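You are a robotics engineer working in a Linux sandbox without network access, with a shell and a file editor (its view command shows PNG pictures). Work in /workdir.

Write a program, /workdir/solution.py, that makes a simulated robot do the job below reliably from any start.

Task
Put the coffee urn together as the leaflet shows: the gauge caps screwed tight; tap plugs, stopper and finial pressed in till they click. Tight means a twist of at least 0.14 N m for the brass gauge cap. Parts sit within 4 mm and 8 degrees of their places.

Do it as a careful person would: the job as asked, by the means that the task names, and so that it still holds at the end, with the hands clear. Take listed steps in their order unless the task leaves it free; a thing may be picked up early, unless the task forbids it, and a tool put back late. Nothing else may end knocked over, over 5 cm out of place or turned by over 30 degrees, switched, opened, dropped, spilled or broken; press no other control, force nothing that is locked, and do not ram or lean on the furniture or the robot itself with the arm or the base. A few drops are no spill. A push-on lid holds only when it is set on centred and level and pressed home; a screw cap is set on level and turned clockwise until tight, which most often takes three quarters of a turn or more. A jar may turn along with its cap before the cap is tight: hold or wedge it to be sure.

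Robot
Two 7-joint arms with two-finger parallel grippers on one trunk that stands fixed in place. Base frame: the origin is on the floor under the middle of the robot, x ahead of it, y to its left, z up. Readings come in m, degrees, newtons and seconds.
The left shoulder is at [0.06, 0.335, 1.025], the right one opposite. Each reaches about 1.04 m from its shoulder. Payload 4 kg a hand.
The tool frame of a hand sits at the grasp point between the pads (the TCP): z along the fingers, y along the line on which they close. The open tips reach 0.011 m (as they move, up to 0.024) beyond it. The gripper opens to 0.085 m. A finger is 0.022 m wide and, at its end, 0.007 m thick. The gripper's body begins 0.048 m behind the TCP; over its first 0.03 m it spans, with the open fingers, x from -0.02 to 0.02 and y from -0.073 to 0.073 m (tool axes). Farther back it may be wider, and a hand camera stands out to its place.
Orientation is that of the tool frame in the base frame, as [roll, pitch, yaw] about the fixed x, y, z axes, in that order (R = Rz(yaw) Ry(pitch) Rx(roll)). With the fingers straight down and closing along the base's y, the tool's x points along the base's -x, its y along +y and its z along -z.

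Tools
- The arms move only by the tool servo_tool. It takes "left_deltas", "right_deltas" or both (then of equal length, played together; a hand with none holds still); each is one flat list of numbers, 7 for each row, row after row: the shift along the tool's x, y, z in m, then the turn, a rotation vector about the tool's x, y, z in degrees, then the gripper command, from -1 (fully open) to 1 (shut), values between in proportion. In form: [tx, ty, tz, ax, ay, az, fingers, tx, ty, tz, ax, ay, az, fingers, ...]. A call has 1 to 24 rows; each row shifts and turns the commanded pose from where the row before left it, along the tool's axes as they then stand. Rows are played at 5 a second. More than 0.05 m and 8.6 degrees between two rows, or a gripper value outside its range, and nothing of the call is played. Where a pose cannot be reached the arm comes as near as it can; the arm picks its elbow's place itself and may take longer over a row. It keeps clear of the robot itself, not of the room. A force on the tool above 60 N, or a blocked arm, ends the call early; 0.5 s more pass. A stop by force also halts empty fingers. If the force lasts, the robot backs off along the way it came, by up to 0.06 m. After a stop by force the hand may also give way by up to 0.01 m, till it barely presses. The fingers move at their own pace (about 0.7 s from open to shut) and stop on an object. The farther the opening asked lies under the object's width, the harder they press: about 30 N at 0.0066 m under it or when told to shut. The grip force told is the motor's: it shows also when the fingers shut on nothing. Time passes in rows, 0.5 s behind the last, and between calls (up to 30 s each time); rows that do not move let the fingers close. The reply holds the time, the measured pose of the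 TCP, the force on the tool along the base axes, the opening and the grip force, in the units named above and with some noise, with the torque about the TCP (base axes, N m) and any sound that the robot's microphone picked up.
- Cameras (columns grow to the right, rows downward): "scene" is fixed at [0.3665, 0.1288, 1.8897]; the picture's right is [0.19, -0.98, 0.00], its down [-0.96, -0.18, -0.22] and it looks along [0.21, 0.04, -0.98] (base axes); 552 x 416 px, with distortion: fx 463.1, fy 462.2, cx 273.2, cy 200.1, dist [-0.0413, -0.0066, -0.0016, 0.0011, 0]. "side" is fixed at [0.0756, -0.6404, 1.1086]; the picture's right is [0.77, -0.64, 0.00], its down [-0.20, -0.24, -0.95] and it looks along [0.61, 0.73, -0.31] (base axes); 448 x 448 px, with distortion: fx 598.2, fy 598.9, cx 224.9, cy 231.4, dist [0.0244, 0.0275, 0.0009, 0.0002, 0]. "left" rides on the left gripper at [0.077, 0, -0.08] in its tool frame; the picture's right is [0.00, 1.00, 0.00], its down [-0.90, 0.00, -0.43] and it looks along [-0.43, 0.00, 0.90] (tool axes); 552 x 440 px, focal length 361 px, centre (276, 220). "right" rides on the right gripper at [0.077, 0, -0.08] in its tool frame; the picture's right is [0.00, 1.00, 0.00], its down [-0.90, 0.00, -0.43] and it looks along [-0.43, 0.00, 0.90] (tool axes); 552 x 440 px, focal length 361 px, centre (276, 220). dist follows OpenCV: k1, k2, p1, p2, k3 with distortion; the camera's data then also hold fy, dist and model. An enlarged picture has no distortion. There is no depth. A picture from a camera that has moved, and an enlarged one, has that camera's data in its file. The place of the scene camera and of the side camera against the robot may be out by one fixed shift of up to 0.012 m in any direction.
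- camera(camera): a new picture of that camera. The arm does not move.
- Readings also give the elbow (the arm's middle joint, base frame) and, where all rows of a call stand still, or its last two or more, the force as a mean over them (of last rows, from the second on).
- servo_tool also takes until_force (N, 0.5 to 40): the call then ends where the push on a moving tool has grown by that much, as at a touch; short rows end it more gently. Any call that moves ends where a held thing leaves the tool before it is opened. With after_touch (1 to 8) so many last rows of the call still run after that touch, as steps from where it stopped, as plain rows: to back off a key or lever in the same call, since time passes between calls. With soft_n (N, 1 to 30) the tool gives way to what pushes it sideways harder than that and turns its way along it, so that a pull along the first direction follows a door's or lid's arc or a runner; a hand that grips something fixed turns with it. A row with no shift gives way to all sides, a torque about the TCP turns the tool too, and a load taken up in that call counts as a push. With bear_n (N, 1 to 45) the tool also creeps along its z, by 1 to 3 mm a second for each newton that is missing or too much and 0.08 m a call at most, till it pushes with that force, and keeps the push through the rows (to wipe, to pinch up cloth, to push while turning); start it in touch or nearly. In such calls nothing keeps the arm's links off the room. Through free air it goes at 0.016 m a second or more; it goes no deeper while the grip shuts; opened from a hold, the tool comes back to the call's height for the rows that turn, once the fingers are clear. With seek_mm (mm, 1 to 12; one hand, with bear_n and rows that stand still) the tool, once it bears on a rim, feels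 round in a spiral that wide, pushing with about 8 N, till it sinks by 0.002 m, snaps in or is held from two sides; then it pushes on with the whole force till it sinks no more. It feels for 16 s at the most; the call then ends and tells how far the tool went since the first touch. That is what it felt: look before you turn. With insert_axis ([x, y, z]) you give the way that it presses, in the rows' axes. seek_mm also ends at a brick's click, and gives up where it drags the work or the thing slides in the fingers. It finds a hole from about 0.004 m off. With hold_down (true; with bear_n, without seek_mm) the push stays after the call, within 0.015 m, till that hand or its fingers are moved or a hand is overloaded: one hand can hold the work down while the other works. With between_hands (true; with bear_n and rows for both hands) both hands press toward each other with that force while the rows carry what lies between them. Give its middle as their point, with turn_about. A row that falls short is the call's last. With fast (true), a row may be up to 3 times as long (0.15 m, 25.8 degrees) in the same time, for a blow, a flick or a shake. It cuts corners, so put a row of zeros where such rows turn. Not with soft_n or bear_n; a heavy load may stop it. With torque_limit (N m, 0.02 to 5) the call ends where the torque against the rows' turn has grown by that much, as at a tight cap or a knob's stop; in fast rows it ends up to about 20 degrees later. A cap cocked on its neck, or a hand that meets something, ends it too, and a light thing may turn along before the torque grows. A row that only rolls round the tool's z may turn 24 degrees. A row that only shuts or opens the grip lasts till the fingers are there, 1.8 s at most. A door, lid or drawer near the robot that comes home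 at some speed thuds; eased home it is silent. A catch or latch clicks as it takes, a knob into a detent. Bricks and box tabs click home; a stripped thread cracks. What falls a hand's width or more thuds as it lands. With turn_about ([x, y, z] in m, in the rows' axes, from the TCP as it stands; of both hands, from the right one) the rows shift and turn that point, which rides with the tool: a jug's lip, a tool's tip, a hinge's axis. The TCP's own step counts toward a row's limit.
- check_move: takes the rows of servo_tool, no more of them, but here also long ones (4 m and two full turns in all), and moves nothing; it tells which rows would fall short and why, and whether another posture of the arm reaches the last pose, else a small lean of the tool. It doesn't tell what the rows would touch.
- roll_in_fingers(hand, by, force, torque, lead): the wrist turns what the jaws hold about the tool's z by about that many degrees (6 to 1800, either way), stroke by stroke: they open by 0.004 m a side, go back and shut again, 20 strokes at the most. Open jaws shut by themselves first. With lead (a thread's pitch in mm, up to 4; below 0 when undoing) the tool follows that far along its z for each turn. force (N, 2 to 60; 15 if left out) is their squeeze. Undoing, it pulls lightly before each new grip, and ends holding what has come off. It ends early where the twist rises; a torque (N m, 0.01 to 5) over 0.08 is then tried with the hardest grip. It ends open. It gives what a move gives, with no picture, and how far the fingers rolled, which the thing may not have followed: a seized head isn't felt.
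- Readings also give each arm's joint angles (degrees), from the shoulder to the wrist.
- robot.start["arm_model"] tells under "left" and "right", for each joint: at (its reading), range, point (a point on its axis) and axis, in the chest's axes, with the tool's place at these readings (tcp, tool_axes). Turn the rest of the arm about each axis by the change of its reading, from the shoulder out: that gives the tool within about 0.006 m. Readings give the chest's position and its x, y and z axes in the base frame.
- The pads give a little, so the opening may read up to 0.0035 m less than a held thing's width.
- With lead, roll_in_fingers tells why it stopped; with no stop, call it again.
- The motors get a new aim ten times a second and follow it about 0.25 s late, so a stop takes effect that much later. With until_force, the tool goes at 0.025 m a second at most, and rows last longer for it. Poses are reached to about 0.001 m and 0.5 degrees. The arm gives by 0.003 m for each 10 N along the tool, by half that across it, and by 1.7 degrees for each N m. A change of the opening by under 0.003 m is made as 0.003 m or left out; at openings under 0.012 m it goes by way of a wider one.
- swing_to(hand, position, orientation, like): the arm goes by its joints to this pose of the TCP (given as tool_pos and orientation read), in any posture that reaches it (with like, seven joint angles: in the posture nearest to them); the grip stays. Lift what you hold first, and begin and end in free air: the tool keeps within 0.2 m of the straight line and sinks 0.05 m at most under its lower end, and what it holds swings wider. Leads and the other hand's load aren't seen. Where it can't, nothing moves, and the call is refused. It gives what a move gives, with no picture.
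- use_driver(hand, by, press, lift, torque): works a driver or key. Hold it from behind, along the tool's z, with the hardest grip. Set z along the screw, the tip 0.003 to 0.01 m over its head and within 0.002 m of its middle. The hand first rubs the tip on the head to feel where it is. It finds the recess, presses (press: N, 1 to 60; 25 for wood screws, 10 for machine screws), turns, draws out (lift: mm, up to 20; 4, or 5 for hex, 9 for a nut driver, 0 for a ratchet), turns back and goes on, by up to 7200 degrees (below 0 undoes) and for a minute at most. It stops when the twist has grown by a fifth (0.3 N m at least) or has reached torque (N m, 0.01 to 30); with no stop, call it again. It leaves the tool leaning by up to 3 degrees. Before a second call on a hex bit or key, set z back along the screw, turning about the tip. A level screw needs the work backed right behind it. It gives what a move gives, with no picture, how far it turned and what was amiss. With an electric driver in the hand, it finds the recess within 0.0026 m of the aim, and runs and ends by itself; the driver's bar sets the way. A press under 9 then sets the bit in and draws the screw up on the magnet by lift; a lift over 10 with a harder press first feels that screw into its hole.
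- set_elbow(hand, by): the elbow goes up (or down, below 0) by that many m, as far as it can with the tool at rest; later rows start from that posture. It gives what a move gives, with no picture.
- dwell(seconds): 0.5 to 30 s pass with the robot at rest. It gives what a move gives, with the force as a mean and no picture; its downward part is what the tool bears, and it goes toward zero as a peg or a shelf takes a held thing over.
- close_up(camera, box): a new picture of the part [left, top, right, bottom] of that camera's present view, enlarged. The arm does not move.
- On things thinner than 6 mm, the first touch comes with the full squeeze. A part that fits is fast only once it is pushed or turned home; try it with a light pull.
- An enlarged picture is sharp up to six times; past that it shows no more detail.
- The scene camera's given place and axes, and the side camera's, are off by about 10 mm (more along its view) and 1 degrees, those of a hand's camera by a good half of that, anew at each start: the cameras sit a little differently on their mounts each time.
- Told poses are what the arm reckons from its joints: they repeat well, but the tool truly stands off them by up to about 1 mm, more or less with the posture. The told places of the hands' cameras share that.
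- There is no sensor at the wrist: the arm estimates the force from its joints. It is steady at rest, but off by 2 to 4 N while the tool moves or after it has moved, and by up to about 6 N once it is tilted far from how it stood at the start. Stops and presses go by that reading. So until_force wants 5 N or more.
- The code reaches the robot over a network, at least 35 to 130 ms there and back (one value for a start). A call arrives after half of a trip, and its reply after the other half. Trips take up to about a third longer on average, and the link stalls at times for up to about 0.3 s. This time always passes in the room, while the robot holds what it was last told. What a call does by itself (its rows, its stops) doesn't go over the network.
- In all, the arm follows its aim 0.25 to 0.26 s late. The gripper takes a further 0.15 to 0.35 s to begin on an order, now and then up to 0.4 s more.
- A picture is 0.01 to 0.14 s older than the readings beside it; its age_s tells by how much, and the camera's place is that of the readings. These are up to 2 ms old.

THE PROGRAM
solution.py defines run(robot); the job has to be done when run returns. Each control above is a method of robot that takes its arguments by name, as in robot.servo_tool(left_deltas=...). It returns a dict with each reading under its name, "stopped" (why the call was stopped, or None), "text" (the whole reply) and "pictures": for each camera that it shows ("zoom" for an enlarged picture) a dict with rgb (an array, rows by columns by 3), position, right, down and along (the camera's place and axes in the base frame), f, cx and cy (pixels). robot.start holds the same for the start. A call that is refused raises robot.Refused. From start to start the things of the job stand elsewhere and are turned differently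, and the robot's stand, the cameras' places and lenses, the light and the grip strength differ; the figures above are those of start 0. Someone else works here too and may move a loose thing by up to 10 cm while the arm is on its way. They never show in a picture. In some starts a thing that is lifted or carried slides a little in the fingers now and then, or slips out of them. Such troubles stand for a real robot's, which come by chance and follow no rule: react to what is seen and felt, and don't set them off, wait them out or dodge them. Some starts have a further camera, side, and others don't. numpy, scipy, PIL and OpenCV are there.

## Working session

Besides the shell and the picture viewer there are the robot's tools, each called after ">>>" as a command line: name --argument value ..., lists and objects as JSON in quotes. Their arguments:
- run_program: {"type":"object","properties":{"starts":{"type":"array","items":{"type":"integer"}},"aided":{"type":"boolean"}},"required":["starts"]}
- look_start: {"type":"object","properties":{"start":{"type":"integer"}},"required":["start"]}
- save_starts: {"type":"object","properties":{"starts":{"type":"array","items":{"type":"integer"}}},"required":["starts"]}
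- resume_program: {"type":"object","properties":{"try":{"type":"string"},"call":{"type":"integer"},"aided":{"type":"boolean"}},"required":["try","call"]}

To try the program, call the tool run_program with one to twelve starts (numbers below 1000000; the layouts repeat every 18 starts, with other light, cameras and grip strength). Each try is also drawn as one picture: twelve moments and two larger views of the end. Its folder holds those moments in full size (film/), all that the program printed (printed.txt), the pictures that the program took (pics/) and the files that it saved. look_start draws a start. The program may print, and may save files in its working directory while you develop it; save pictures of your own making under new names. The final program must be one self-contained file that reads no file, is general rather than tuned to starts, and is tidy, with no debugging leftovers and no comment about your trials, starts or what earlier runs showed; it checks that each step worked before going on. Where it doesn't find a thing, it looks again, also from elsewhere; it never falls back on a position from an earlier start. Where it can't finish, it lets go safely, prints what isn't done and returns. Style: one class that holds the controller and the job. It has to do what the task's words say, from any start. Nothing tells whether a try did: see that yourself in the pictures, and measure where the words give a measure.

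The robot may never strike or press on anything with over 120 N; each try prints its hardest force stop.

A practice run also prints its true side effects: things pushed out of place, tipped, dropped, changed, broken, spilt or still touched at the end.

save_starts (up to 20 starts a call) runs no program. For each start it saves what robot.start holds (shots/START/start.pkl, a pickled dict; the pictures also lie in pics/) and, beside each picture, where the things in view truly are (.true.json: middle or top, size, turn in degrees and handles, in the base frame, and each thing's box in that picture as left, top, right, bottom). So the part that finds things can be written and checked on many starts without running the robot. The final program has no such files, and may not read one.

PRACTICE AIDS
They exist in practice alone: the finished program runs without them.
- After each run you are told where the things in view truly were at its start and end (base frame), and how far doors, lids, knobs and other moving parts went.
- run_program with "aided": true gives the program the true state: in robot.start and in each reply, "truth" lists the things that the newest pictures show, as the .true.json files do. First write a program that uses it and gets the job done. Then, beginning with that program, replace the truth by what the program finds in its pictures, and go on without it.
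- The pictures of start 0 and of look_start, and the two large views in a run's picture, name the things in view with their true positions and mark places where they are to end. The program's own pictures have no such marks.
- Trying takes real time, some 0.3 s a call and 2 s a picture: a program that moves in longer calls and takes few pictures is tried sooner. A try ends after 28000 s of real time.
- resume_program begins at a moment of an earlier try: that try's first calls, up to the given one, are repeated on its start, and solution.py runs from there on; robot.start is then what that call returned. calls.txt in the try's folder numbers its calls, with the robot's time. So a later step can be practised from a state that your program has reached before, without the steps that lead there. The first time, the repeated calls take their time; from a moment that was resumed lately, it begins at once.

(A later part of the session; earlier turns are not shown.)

View /workdir/v/a.png

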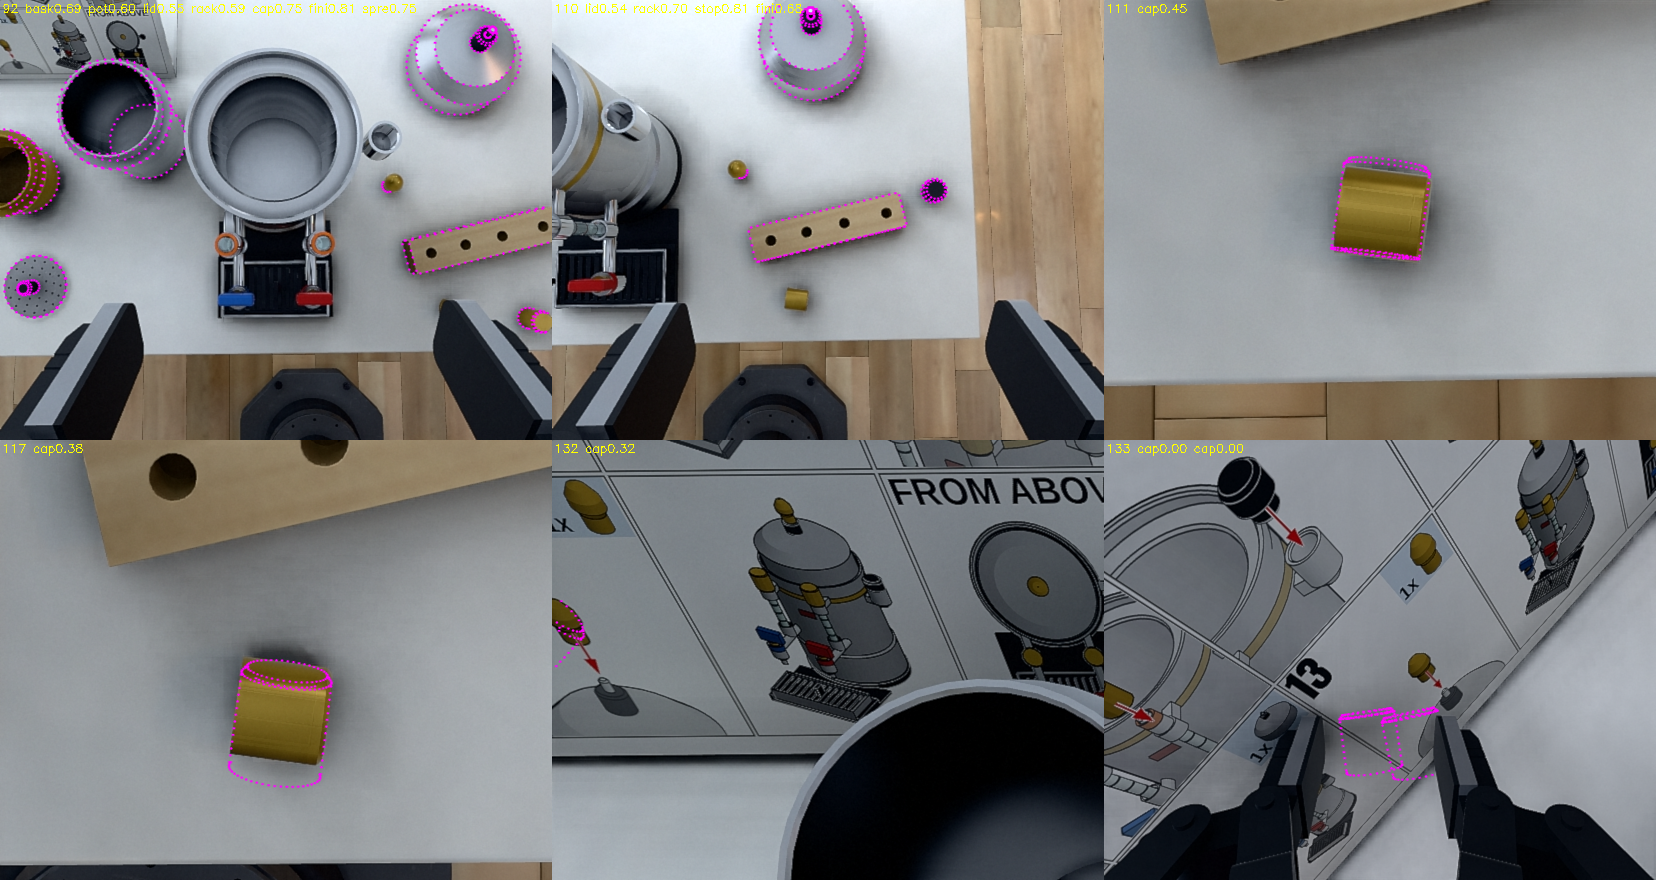

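```bash
cd /workdir; ls; wc src/*.py; cat src/a_geometry.py src/b_models.py
```

```text
dev
pics
runs
shots
solution.py
src
start0
tools
v
  216  1363 10079 src/a_geometry.py
  265  2208 14743 src/b_models.py
  338  2374 18211 src/c_vision.py
  513  3307 29544 src/d_robot.py
  501  2701 26234 src/e_job.py
 1833 11953 98811 total
import functools
import itertools
import re
from types import SimpleNamespace

import cv2
import numpy as np
from numpy.linalg import inv as inverse
from scipy.optimize import least_squares
from scipy.spatial.transform import Rotation

UP = np.array([0.0, 0.0, 1.0])


# ---------------------------------------------------------------- poses (4 x 4 matrices, mm)

def pose_of(position=(0, 0, 0), rotation=None):
    pose = np.eye(4)
    pose[:3, 3] = position
    if rotation is not None:
        pose[:3, :3] = rotation
    return pose


def turned(degrees):
    """Rotation matrix of a rotation vector given in degrees."""
    return cv2.Rodrigues(np.radians(np.asarray(degrees, float)))[0]


def upright(x=0.0, y=0.0, z=0.0, yaw=0.0):
    return pose_of((x, y, z), turned(UP * yaw))


def nudged(pose, change, pivot=(0, 0, 0)):
    """The pose shifted and turned about a pivot, all six numbers along its own axes."""
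    rotation = turned(change[3:])
    return pose @ pose_of(np.add(change[:3], pivot) - rotation @ pivot, rotation)


def shifted(pose, offset):
    return pose_of(offset) @ pose


def apply(pose, points):
    return np.asarray(points, float) @ pose[:3, :3].T + pose[:3, 3]


def yaw_of(pose):
    return np.degrees(np.arctan2(pose[1, 0], pose[0, 0]))


def lean_of(pose):
    return np.degrees(np.arccos(np.clip(pose[2, 2], -1, 1)))


def gap_between(a, b):
    """Distance (mm) and angle (degrees) from one pose to another."""
    turn = Rotation.from_matrix(a[:3, :3].T @ b[:3, :3])
    return np.linalg.norm(a[:3, 3] - b[:3, 3]), np.degrees(turn.magnitude())


def squares(points):
    """The rows and columns of the points in a map of the floor with 400 by 400 squares of 5 mm."""
    return tuple(np.clip(points[:, :2].T / 5 + [[50], [200]], 0, 399).astype(int))


def hand_axes(heading, tilt):
    """Fingers down and tilted toward the heading, with the camera on the far, upper side."""
    return turned(UP * heading) @ turned((0, -tilt, 0)) @ np.diag([1.0, -1.0, -1.0])


# ---------------------------------------------------------------- shapes

def shape(rings=(), bands=(), lines=(), sides=(), hull=(), tubes=(), boxes=(), colour=None, spots=()):
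    """A thing in its own frame, with the origin under its middle and z up.

    Seen as edges: rings (z, radius[, x, y]), bands (rings that show only from the side), lines (from, to), and
    the outlines of round sides (z0, radius0, z1, radius1) and of a smooth body that spans the hull's points.
    Solid: tubes (z0, z1, outer, inner[, x, y]) and boxes (x0, x1, y0, y1, z0, z1).
    The spots are points of its surface that show its colour.
    """
    def table(rows, width):
        return np.array([tuple(r) + (0,) * (width - len(r)) for r in rows], float).reshape(-1, width)
    bounds = [*boxes, *((x - r, x + r, y - r, y + r, z0, z1) for z0, z1, r, _, x, y in table(tubes, 6))]
    corners = [corner for box in bounds for corner in itertools.product(box[:2], box[2:4], box[4:])]
    return SimpleNamespace(rings=table(rings, 4), bands=table(bands, 4), lines=np.array(lines, float).reshape(-1, 2, 3),
                           sides=table(sides, 4), hull=table(hull, 3),
                           tubes=table(tubes, 6), boxes=table(boxes, 6), corners=table(corners, 3),
                           colour=colour, spots=table(spots, 3), warp=np.eye(4))


def altered(record, **changes):
    return SimpleNamespace(**{**vars(record), **changes})


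def warped(form, warp):
    """How a shape looks once it is squeezed or turned (4 x 4) within its frame."""
    return altered(form, warp=warp, spots=apply(warp, form.spots))


def circle(z, radius, count=12):
    angles = np.arange(count) * 2 * np.pi / count
    return [(radius * np.cos(a), radius * np.sin(a), z) for a in angles]


def frame(x0, x1, y0, y1, z):
    corners = [(x0, y0, z), (x1, y0, z), (x1, y1, z), (x0, y1, z)]
    return [(corners[i - 1], corners[i]) for i in range(4)]


def lathe(profile, bore=None, rings=(), **more):
    """A round thing from its profile of (z, radius) pairs; a bore is (z0, z1, radius)."""
    sides = [(*a, *b) for a, b in zip(profile, profile[1:]) if b[0] > a[0]]
    tubes = []
    for z0, r0, z1, r1 in sides:
        steps = np.linspace((z0, r0), (z1, r1), 2 + int(abs(r1 - r0) // 6))
        for (low, a), (high, b) in zip(steps, steps[1:]):
            hollow = bore is not None and bore[0] <= (low + high) / 2 <= bore[1]
            tubes.append((low, high, min(a, b), bore[2] if hollow else 0))
    mouths = [(z, bore[2]) for z in bore[:2]] if bore else []
    return shape(rings=[*profile, *mouths, *rings], sides=sides, tubes=tubes, **more)


def block(x, y, z0, z1):
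    """The edges of a box that reaches x and y to either side."""
    return (frame(-x, x, -y, y, z0) + frame(-x, x, -y, y, z1)
            + [((a, b, z0), (a, b, z1)) for a in (-x, x) for b in (-y, y)])


def rounded(x, y, z0, z1, radius):
    """Points on the rounded corners of a box that reaches x and y to either side."""
    ways = np.array([way for way in itertools.product((0, 1, 2), repeat=3) if 2 in way], float)
    corner = (x, y, (z1 - z0) / 2) + radius * (ways / np.linalg.norm(ways, axis=1, keepdims=True) - 1)
    return [point * signs + UP * (z0 + z1) / 2 for point in corner for signs in itertools.product((-1, 1), repeat=3)]


def edge_points(form, eye, spacing):
    """Points along the edges of a shape as seen from the eye, and the edges' directions."""
    points, directions, lines = [], [], list(form.lines)
    eye = apply(inverse(form.warp), eye)
    for z, radius, x, y in [*form.rings, *(form.bands if np.hypot(*eye[:2]) > 0.3 * abs(eye[2]) else ())]:
        count = int(np.clip(2 * np.pi * radius / spacing, 16, 120))
        angles = (np.arange(count) + 0.5) * 2 * np.pi / count
        points.append(np.c_[x + radius * np.cos(angles), y + radius * np.sin(angles), np.full(count, z)])
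        directions.append(np.c_[-np.sin(angles), np.cos(angles), np.zeros(count)])
    if len(form.hull):
        rays = (form.hull - eye) @ np.linalg.svd(eye[None])[2].T
        rim = cv2.convexHull((1000 * rays[:, 1:] / rays[:, :1]).astype(np.float32), returnPoints=False)[:, 0]
        lines += zip(form.hull[rim], form.hull[np.roll(rim, 1)])
    for z0, r0, z1, r1 in form.sides:
        cosine = (r0 + (r1 - r0) * (eye[2] - z0) / (z1 - z0)) / max(np.hypot(*eye[:2]), 1e-6)
        if abs(cosine) < 0.95:
            for a in np.arctan2(eye[1], eye[0]) + np.array([-1, 1]) * np.arccos(cosine):
                lines.append(np.array([(r * np.cos(a), r * np.sin(a), z) for z, r in ((z0, r0), (z1, r1))]))
    for start, end in lines:
        length = np.linalg.norm(end - start)
        along = (end - start) / length
        sight = (eye - start) / np.linalg.norm(eye - start)
        count = int(np.clip(length * np.linalg.norm(np.cross(along, sight)) / spacing + 0.5, 0, 50))
        points.append(start + np.outer((np.arange(count) + 0.5) / max(count, 1), end - start))
        directions.append(np.tile(along, (count, 1)))
    return apply(form.warp, np.vstack(points)), np.vstack(directions) @ form.warp[:3, :3].T


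def hidden(form, points, eye, margin):
    """Which points the shape's solids, grown by the margin, hide from the eye."""
    points = apply(inverse(form.warp), points)
    rays = apply(inverse(form.warp), eye) - points
    rays = np.where(np.abs(rays) < 1e-9, 1e-9, rays)
    result = np.zeros(len(points), bool)
    for z0, z1, outer, inner, x, y in form.tubes:
        ends = (np.array([[z0 - margin], [z1 + margin]]) - points[:, 2]) / rays[:, 2]
        first, last = np.maximum(ends.min(0), 0), np.minimum(ends.max(0), 1)
        flat, way = points[:, :2] - (x, y), rays[:, :2]
        nearest = np.clip(-(flat * way).sum(1) / (way * way).sum(1), first, last)
        radii = np.linalg.norm(flat + np.array([first, nearest, last])[..., None] * way, axis=2)
        result |= (first < last) & (radii[1] < outer + margin) & (radii.max(0) > (inner - margin) * (inner > 0))
    for box in form.boxes:
        ends = (np.array([box[0::2] - margin, box[1::2] + margin])[:, None] - points) / rays
        result |= np.maximum(ends.min(0).max(1), 0) < np.minimum(ends.max(0).min(1), 1)
    return result


def skin(form, spacing):
    """Points all over the surface of the shape's solids."""
    def spread(low, high):
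        return np.linspace(low, high, 2 + int((high - low) // spacing))
    points = []
    for z0, z1, outer, _, x, y in form.tubes:
        points += [np.add(circle(z, outer, 8 + int(6 * outer // spacing)), (x, y, 0)) for z in spread(z0, z1)]
    for box in form.boxes:
        cells = np.stack(np.meshgrid(*(spread(*box[k:k + 2]) for k in (0, 2, 4))), -1).reshape(-1, 3)
        points.append(cells[((cells == box[0::2]) | (cells == box[1::2])).any(1)])
    return np.vstack(points)


def gaps_to(form, points, within):
    """For each of the shape's solids its distance from the nearest point, below zero where one lies inside."""
    points = points[((points > form.corners.min(0) - within) & (points < form.corners.max(0) + within)).all(1)]
    if len(points) == 0:
        return []
    beyond = [np.maximum(box[0::2] - points, points - box[1::2]) for box in form.boxes]
    for z0, z1, outer, inner, x, y in form.tubes:
        radii = np.hypot(points[:, 0] - x, points[:, 1] - y)
        beyond.append(np.c_[np.maximum(radii - outer, inner - radii if inner else -outer),
                            np.maximum(z0 - points[:, 2], points[:, 2] - z1)])
    return [(np.linalg.norm(np.maximum(b, 0), axis=1) + np.minimum(b.max(1), 0)).min() for b in beyond]


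def between(start, end, step, turn_step=8.0):
    """Poses in even steps along the straight way from start to end, the start left out."""
    turn = Rotation.from_matrix(start[:3, :3].T @ end[:3, :3]).as_rotvec(degrees=True)
    shift = end[:3, 3] - start[:3, 3]
    count = int(max(np.linalg.norm(shift) / step, np.linalg.norm(turn) / turn_step)) + 1
    return [pose_of(start[:3, 3] + share * shift, start[:3, :3] @ turned(share * turn))
            for share in np.arange(1, count + 1) / count]


EDGE_CONTRAST = 0.035
EDGE_NOISE = 0.5

# Ranges of log(red / green), log(green / blue) and log(brightness), all against the table's white.
COLOURS = {
    'brass': ((0.08, 0.36), (0.35, 9), (-1.6, 9)), 'wood': ((0.08, 0.36), (0.2, 1.0), (-1.2, 9)),
    'orange': ((0.36, 1.0), (0.5, 9), (-1.4, 9)), 'red': ((0.85, 9), (-0.5, 1.0), (-1.4, 9)),
    'blue': ((-9, -0.1), (-9, -0.3), (-1.4, 9)), 'black': ((-9, 9), (-9, 9), (-9, -1.2)),
    'grey': ((-0.12, 0.12), (-0.2, 0.12), (-3, 9)), 'greenish': ((-0.4, -0.025), (-0.1, 0.4), (-1.4, 9)),
    'green': ((-0.4, -0.06), (-0.1, 0.4), (-1.4, 9))}


def tip_of(width):
    """How far the finger tips reach beyond the TCP at this opening."""
    return 24.3 - 57.15 + np.sqrt(57.15 ** 2 - (width / 2 - 6.2) ** 2)


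def strip_border(width, inset):
    """Points round the light strip on each finger's side, so far inside its border."""
    border = [(y, z) for y in (1.8 + inset, 7.1 - inset) for z in range(-35, -14, 4)]
    border += [(y, inset - 37.25) for y in (3, 4, 5, 6)]
    return np.array([(10.5, side * (width / 2 + y), tip_of(width) + z) for y, z in border for side in (-1, 1)])


def gripper_shape(width):
    """The fingers with their links, and the whole hand with its camera and wrist, in the tool frame."""
    tip, half = tip_of(width), width / 2
    finger = [(-10.8, 10.8, half, half + 7, tip - 37.5, tip), (-9, 9, half, half + 13, tip - 37.5, tip - 6),
              (-14, 14, half + 8, half + 20, tip - 42, tip - 28), (-14, 14, half + 3, half + 31, tip - 58, tip - 40),
              (-19, 19, 0, 62 + 0.13 * width, -100, -62), (-19, 19, half + 3, 48 + 0.25 * width, -66, tip - 56)]
    fingers = finger + [(x0, x1, -y1, -y0, z0, z1) for x0, x1, y0, y1, z0, z1 in finger]
    body = [(-20, 20, -38, 38, -100, -48), (-55, 38, -38, 38, -145, -83), (38, 99, -24, 24, -125, -83),
            (-46, 80, -46, 46, -180, -140), (-48, 48, -48, 48, -350, -180)]
    strip = [((y, -37), (y, -7)) for y in (1.8, 7.1)] + [((2, z), (6.5, z)) for z in (-37.25, -2.55)]
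    lines = [[(10.5, side * (half + y), tip + z) for y, z in line] for line in strip for side in (-1, 1)]
    return shape(lines=lines, boxes=fingers), shape(boxes=fingers + body)


GAUGES = [(-94, 40), (-94, -40)]
TAPS = [(-150, 40), (-150, -40)]
FILLER = (0, -99)

URN = shape(
    rings=[(198, 76.4), (198, 73.2), (196.5, 71.55), (190, 57.8), (187.7, 55.7)]
    + [(*ring, *at) for at in GAUGES for ring in ((195, 9.6), (195, 7.9), (193.6, 6.6), (116, 10.6), (116, 8.65))]
    + [(*ring, *at) for at in TAPS for ring in ((108, 12.2), (108, 7.65), (106.6, 6.56))]
    + [(*ring, *FILLER) for ring in ((186, 15), (186, 12.27), (184.6, 11.15))],
    lines=[((-190, -70, z), (-190, 70, z)) for z in (0,)]
    + [((-188, y, z), (-110, y, z)) for y in (-76.6, 76.6) for z in (0, 12)],
    tubes=[(0, 190, 75, 58), (190, 198, 76.4, 73.2), (151, 186, 15, 12.3, *FILLER)]
    + [(*tube, *at) for at in GAUGES for tube in ((183, 195, 9.6, 7.9), (167, 183, 11.6, 6.7), (92, 116, 10.6, 8.7))]
    + [(*tube, *at) for at in TAPS for tube in ((80, 108, 12.2, 7.7), (67, 80, 5, 0))],
    boxes=[(-190, -60, -76.6, 76.6, 0, 4), (-190, -109, 71.5, 76.6, 0, 12), (-190, -109, -76.6, -71.5, 0, 12),
           (-113, -109, -76.6, 76.6, 0, 12), (-140, -60, 34, 46, 88, 100), (-140, -60, -46, -34, 88, 100)])


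def plug_shape(colour):
    return lathe([(0, 6), (18, 6), (18, 8.5), (22, 8.5)], hull=rounded(5.2, 17.6, 22.7, 41.6, 1.9),
                 boxes=[(-4.6, 4.6, -17, 17, 23.3, 41.2)], colour=colour,
                 spots=[(x, y, z) for y in (-12, -4, 4, 12) for x, z in ((0, 42), (-5.2, 33), (5.2, 33))])


SHAPES = {
    'urn': URN,
    'rack': shape(lines=block(22.5, 100, 0, 25), boxes=[(-22.5, 22.5, -100, 100, 0, 25)], colour='wood',
                  spots=[(x, y, 25) for x in (-15, 15) for y in range(-90, 91, 20)]),
    'tray': shape(lines=block(70, 36, 0, 20) + frame(-67, 67, -33, 33, 20) + frame(-67, 67, -33, 33, 3),
                  boxes=[(-70, 70, -36, 36, 0, 3), (-70, 70, -36, -33, 0, 20), (-70, 70, 33, 36, 0, 20),
                         (-70, -67, -36, 36, 0, 20), (67, 70, -36, 36, 0, 20)],
                  colour='grey', spots=[(x, y, 3) for y in (-20, 0, 20) for x in (-50, -25, 0, 25, 50)]),
    'grid': shape(lines=block(32, 66, 0, 10), boxes=[(-32, 32, -66, 66, 0, 10), (-12, 12, -3, 3, 10, 28)],
                  colour='black', spots=[(x, y, 10) for x in (-29, 0, 29) for y in range(-63, 64, 21)]),
    'blue plug': plug_shape('blue'),
    'red plug': plug_shape('red'),
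    'glass': lathe([(0.5, 5.9), (104, 5.9)], bands=[(z, 6.4) for z in (22, 37.5, 53, 68, 83)],
                   colour='greenish', spots=circle(105, 4.5, 8) + circle(95, 6, 6)),
    'seal': lathe([(0, 9.35), (9, 9.35)], bore=(0, 8.3, 6.5), colour='orange',
                  spots=circle(9, 8) + circle(4.5, 9.4)),
    'cap': lathe([(0, 13.75), (26.3, 13.7), (28, 12.3)], bore=(0, 26, 10.3), colour='brass',
                 spots=circle(28, 8) + circle(14, 14) + circle(0, 12)),
    'stopper': lathe([(0, 10.2), (12, 10.4), (12, 15), (25, 15), (28, 12)], colour='black',
                     spots=circle(28, 8) + circle(19, 15) + circle(0, 6)),
    'pot': lathe([(0, 54), (100, 54), (100, 63), (103, 63), (103, 54), (120, 54)], bore=(3, 118.6, 50.5),
                 colour='grey', spots=circle(103, 59) + circle(3, 30)),
    'basket': lathe([(0, 46.8), (45, 47), (45, 55.85), (48, 55.85), (48, 47), (61, 47)], bore=(38, 59.8, 43.9),
                    rings=[(38, 36.7)], colour='brass', spots=circle(48, 53) + circle(25, 47)),
    'spreader': lathe([(0, 41.55), (2, 41.55), (2, 3.3), (7, 3.3), (7, 9), (23, 9), (25.5, 7)], colour='black',
                      spots=circle(25.5, 4, 6) + circle(16, 9, 6)),
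    'lid': lathe([(0.5, 70), (35.8, 70), (52, 52), (62, 12.3), (78, 12.3), (80, 10.5), (80, 4), (90, 4)],
                 colour='black', spots=circle(80, 8, 6) + circle(70, 12.3, 6)),
    'finial': shape(rings=[(0, 9), (0, 4.5), (13, 9)], sides=[(0, 9, 13, 9)],
                    hull=[p for ring in ((13, 9), (19, 12.2), (26, 11.5), (33.8, 6), (37, 0)) for p in circle(*ring, 20)],
                    tubes=[(0, 17, 9, 0), (17, 25, 11.3, 0), (18.5, 20, 12.1, 0), (25, 31, 7.5, 0), (31, 36, 2, 0)],
                    colour='brass', spots=circle(29, 9) + circle(7, 9.1)),
}
FALLEN_SHAPES = {**SHAPES, 'glass': altered(SHAPES['glass'], colour='green', spots=np.array(
    [spot for z in range(12, 100, 16) for spot in circle(z, 5.9, 7)]))}
COUNTS = {kind: 2 if kind in ('glass', 'seal', 'cap') else 1 for kind in SHAPES}
RACK_FEET = {'glass': 5, 'blue plug': 7, 'red plug': 7}
RACK_HOLES = {75: 'glass', 28: 'glass', -22: 'blue plug', -78: 'red plug'}
OBLONG = ('rack', 'tray', 'grid', 'blue plug', 'red plug')
WIDE = ('tray', 'grid', 'pot', 'basket', 'spreader', 'lid')
REVERSIBLE = ('glass', 'seal')
FLAT = ('tray', 'grid', 'spreader', 'lid')

# The angles from upright at which a part that has fallen over can come to rest.
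LEANS = {'blue plug': (102,), 'red plug': (102,), 'glass': (90,), 'seal': (90,), 'cap': (90, 180),
         'stopper': (66, 90, 180), 'pot': (85,), 'basket': (79,), 'finial': (80,)}


def handling(width, low, back, tilts, entry, spots=((0, 0),), spare=(13, 7), lift=25, slide=0, short=0,
             clicks=False, squeeze=0):
    """How a part is held and put in, in its own frame.

    The fingers close along its y on a spot of this width; the pads' lowest corner is at the height
    low, so far back from the spot. The hand's tilts and spare openings are listed best first. The
    part comes free after the lift, and meets its seat's guides at the entry height; where there is
    no room above the seat, it slides in from so far in front.
    """
    return SimpleNamespace(**locals())


HANDLING = {
    'tray': handling(3, 8, 10, (8, 0), 8, spots=((0, -34.5), (0, 34.5)), spare=(20, 12), slide=64, short=4.5),
    'grid': handling(6, 12, 2, (50,), 16, spare=(18, 12), slide=64),
    'blue plug': handling(36, 24, 3, (45,), 18, spare=(7,), lift=35, clicks=True),
    'red plug': handling(36, 24, 3, (45,), 18, spare=(7,), lift=35, clicks=True),
    'glass': handling(12, 94, 1.5, (35, 25, 45), 92, lift=35),
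    'seal': handling(18.7, 1, 2, (22, 30, 40), 13, squeeze=13),
    'cap': handling(27.6, 12, 4, (25, 35, 45), 16),
    'stopper': handling(29.6, 13.5, 3, (30, 40, 20), 12, clicks=True),
    'pot': handling(5, 105, 6, (30, 40, 20), 104, spots=((0, 52.2), (0, -52.2)), spare=(17,)),
    'basket': handling(3.5, 50, 4, (30, 40, 20), 45, spots=((0, 45.5), (0, -45.5)), spare=(17,)),
    'spreader': handling(18, 9, 5, (20, 30), 23),
    'lid': handling(24.6, 64, 2, (35, 45, 25), 38),
    'finial': handling(24.5, 10, 2, (35, 45, 25, 55), 11, clicks=True),
}

# Where a small part may be held just to move it: the height, the width there, and the turn of the line of closing.
ACROSS, SIDEWAYS, ENDWAYS = (0, 0, 0), (0, 0, 90), (90, 0, 0)
PLUG_HOLDS = [(23, 36, ACROSS), (34, 11.2, SIDEWAYS), (6, 12, ACROSS), (21, 42, ENDWAYS)]
PASSING_HOLDS = {
    'blue plug': PLUG_HOLDS, 'red plug': PLUG_HOLDS, 'glass': [(height, 12, ACROSS) for height in (52, 78, 26)],
    'seal': [(4.5, 18.7, ACROSS), (4.5, 9, ENDWAYS)], 'cap': [(14, 27.6, ACROSS), (14, 28, ENDWAYS)],
    'stopper': [(18, 29.6, ACROSS), (14, 28, ENDWAYS)], 'finial': [(19, 24.5, ACROSS), (18.5, 37, ENDWAYS)]}

# The leaflet's steps in their order: the part, what it goes on, and its seat there.
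LEAFLET = [
    ('tray', 'urn', upright(-150, 0, 4, -90)), ('grid', 'tray', upright(0, 0, 4, 90)),
    ('blue plug', 'urn', upright(*TAPS[0], 90)), ('red plug', 'urn', upright(*TAPS[1], 90)),
    *((kind, 'urn', upright(*at, z)) for kind, z in (('glass', 103), ('seal', 195), ('cap', 190)) for at in GAUGES),
    ('stopper', 'urn', upright(*FILLER, 174)), ('pot', 'urn', upright(z=90)), ('basket', 'urn', upright(z=165)),
    ('spreader', 'urn', upright(z=203)), ('lid', 'urn', upright(z=190)), ('finial', 'lid', upright(z=80)),
]
TRIES_ASIDE = [(0, 0, 0), (0, 0, 0), (-2, 0, 0), (2, 0, 0), (0, 2, 0), (0, -2, 0)]
CAP_TRAVEL = 4
CAP_LEAST_TURN = 500
CAP_PITCH = 1.5
CAP_TORQUE = 0.28

TABLE = SimpleNamespace(x=(490, 960), y=(-350, 680), z=720)
MIDDLE = 110
SHOULDERS = {'left': np.array([60, 335, 1025]), 'right': np.array([60, -335, 1025])}
SIDES = {'left': 1, 'right': -1}
EASY_POSTURE = [0, 20, 0, 100, 0, 50, 0]
FREE_HEIGHT = 1120

# Viewpoints over a hand's half of the table: x, distance from the middle, height, heading and tilt.
VIEWPOINTS = [(600, 275, 490, 0, 30), (620, 0, 500, 0, 30), (760, 260, 460, 0, 25), (660, 400, 440, -60, 40),
              (520, 250, 440, 0, 25), (780, 60, 480, -10, 32)]

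# The loose things in the order of the search, and the likeness from which each is taken as found.
SURE = {'grid': 0.6, 'basket': 0.5, 'pot': 0.42, 'lid': 0.38, 'spreader': 0.42, 'tray': 0.38, 'rack': 0.38, 'blue plug': 0.33,
        'red plug': 0.33, 'glass': 0.17, 'stopper': 0.45, 'cap': 0.4, 'finial': 0.5, 'seal': 0.45}
SURE_FALLEN = 0.3
RIVALS = {'cap': [('finial', -0.15)], 'finial': [('cap', 0.15)]}


@functools.lru_cache(maxsize=None)
def hand_skin(width):
    return skin(gripper_shape(width)[1], 6)


@functools.lru_cache(maxsize=None)
def skin_of(kind):
    return skin(SHAPES[kind], 5)


@functools.lru_cache(maxsize=None)
def middle_of(kind):
    return UP * skin_of(kind)[:, 2].max() / 2


@functools.lru_cache(maxsize=None)
def radius_of(kind):
    return np.linalg.norm(skin_of(kind) - middle_of(kind), axis=1).max()


def search_step(kind):
    """The step (mm) of a first search for a part that may lie in any way."""
    return 2.8 if kind == 'glass' else np.clip(radius_of(kind) / 9, 2.2, 4.5)


def orientations(kind):
    """Rotations that cover the ways in which a part may lie, near enough to one another for a first search."""
    apart = np.degrees(2.4 * search_step(kind) / radius_of(kind))
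    most, tilt = (30, 15) if kind in FLAT else (90 if kind in REVERSIBLE else 180, apart)
    for lean in np.linspace(0, most, int(np.ceil(most / tilt)) + 1):
        for heading in np.linspace(0, 2 * np.pi, 1 + int(360 * np.sin(np.radians(lean)) / tilt), endpoint=False):
            for spin in np.arange(0, 180, apart) if kind in OBLONG else [0]:
                yield turned((lean * np.cos(heading), lean * np.sin(heading), 0)) @ turned(UP * spin)


@functools.lru_cache(maxsize=None)
def rests(kind):
    """The leans and poses in which a part rests on a level floor, with its middle over the origin."""
    found = []
    for lean, spin in itertools.product((0, *LEANS.get(kind, ())), (0, 180)):
        rotation = turned((0, lean, 0)) @ turned(UP * spin)
        position = -rotation[0] @ middle_of(kind), 0, -(skin_of(kind) @ rotation[2]).min()
        found.append((lean, pose_of(position, rotation)))
    return found


def swing_of(kind, pose):
    """The turn about the vertical (degrees) that moves a part's ends by a millimetre; zero if no turn shows."""
    if kind not in OBLONG and abs(pose[2, 2]) > 0.95:
        return 0.0
    return np.degrees(1 / np.hypot(*pose[:2, :3] @ (skin_of(kind) - middle_of(kind)).T).max())


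def flipped(kind, pose):
    return nudged(pose, (0, 0, 0, 0, 180, 0), middle_of(kind))


def spins(kind, pose):
    """The poses in which a part looks the same as in this one."""
    poses = [pose]
    if kind in REVERSIBLE and lean_of(pose) > 45:
        poses.append(flipped(kind, pose))
    return [pose @ upright(yaw=yaw) for pose in poses for yaw in range(0, 360, 180 if kind in OBLONG else 15)]


def grips(kind, final):
    """Ways to hold a part, with the tool's pose in the part's frame; only the final ones can put it in its seat."""
    how = HANDLING[kind]

    def grip(cost, axes, spot, on_pad, width=how.width):
        pose = pose_of(spot - axes @ np.add(on_pad, UP * tip_of(width)), axes)
        return SimpleNamespace(cost=cost, pose=pose, width=width, squeeze=how.squeeze * (width == how.width))

    for rank, tilt in enumerate(how.tilts):
        for x, y in how.spots:
            yield grip(1.5 * rank, hand_axes(0, tilt), (x - how.back, y, how.low), (-11, 0, 0))
    for cost, depth in () if kind in WIDE else ((40, 7), (43, 4.3), (46, 1.5)):
        if final:
            for tilt in (90, 75):
                yield grip(cost + (90 - tilt) / 5, hand_axes(0, tilt), UP * (how.low + 11), -UP * depth)
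        else:
            for rank, (height, width, turn) in enumerate(PASSING_HOLDS[kind]):
                for axes in (turned(turn) @ hand_axes(0, tilt) for tilt in range(-180, 180, 15)):
                    lean = min((lean for lean, rest in rests(kind) if rest[2, :3] @ axes[:, 2] < -0.4), default=np.inf)
                    yield grip(cost + 6 * rank + lean / 2, axes, UP * height, -UP * depth, width)
```

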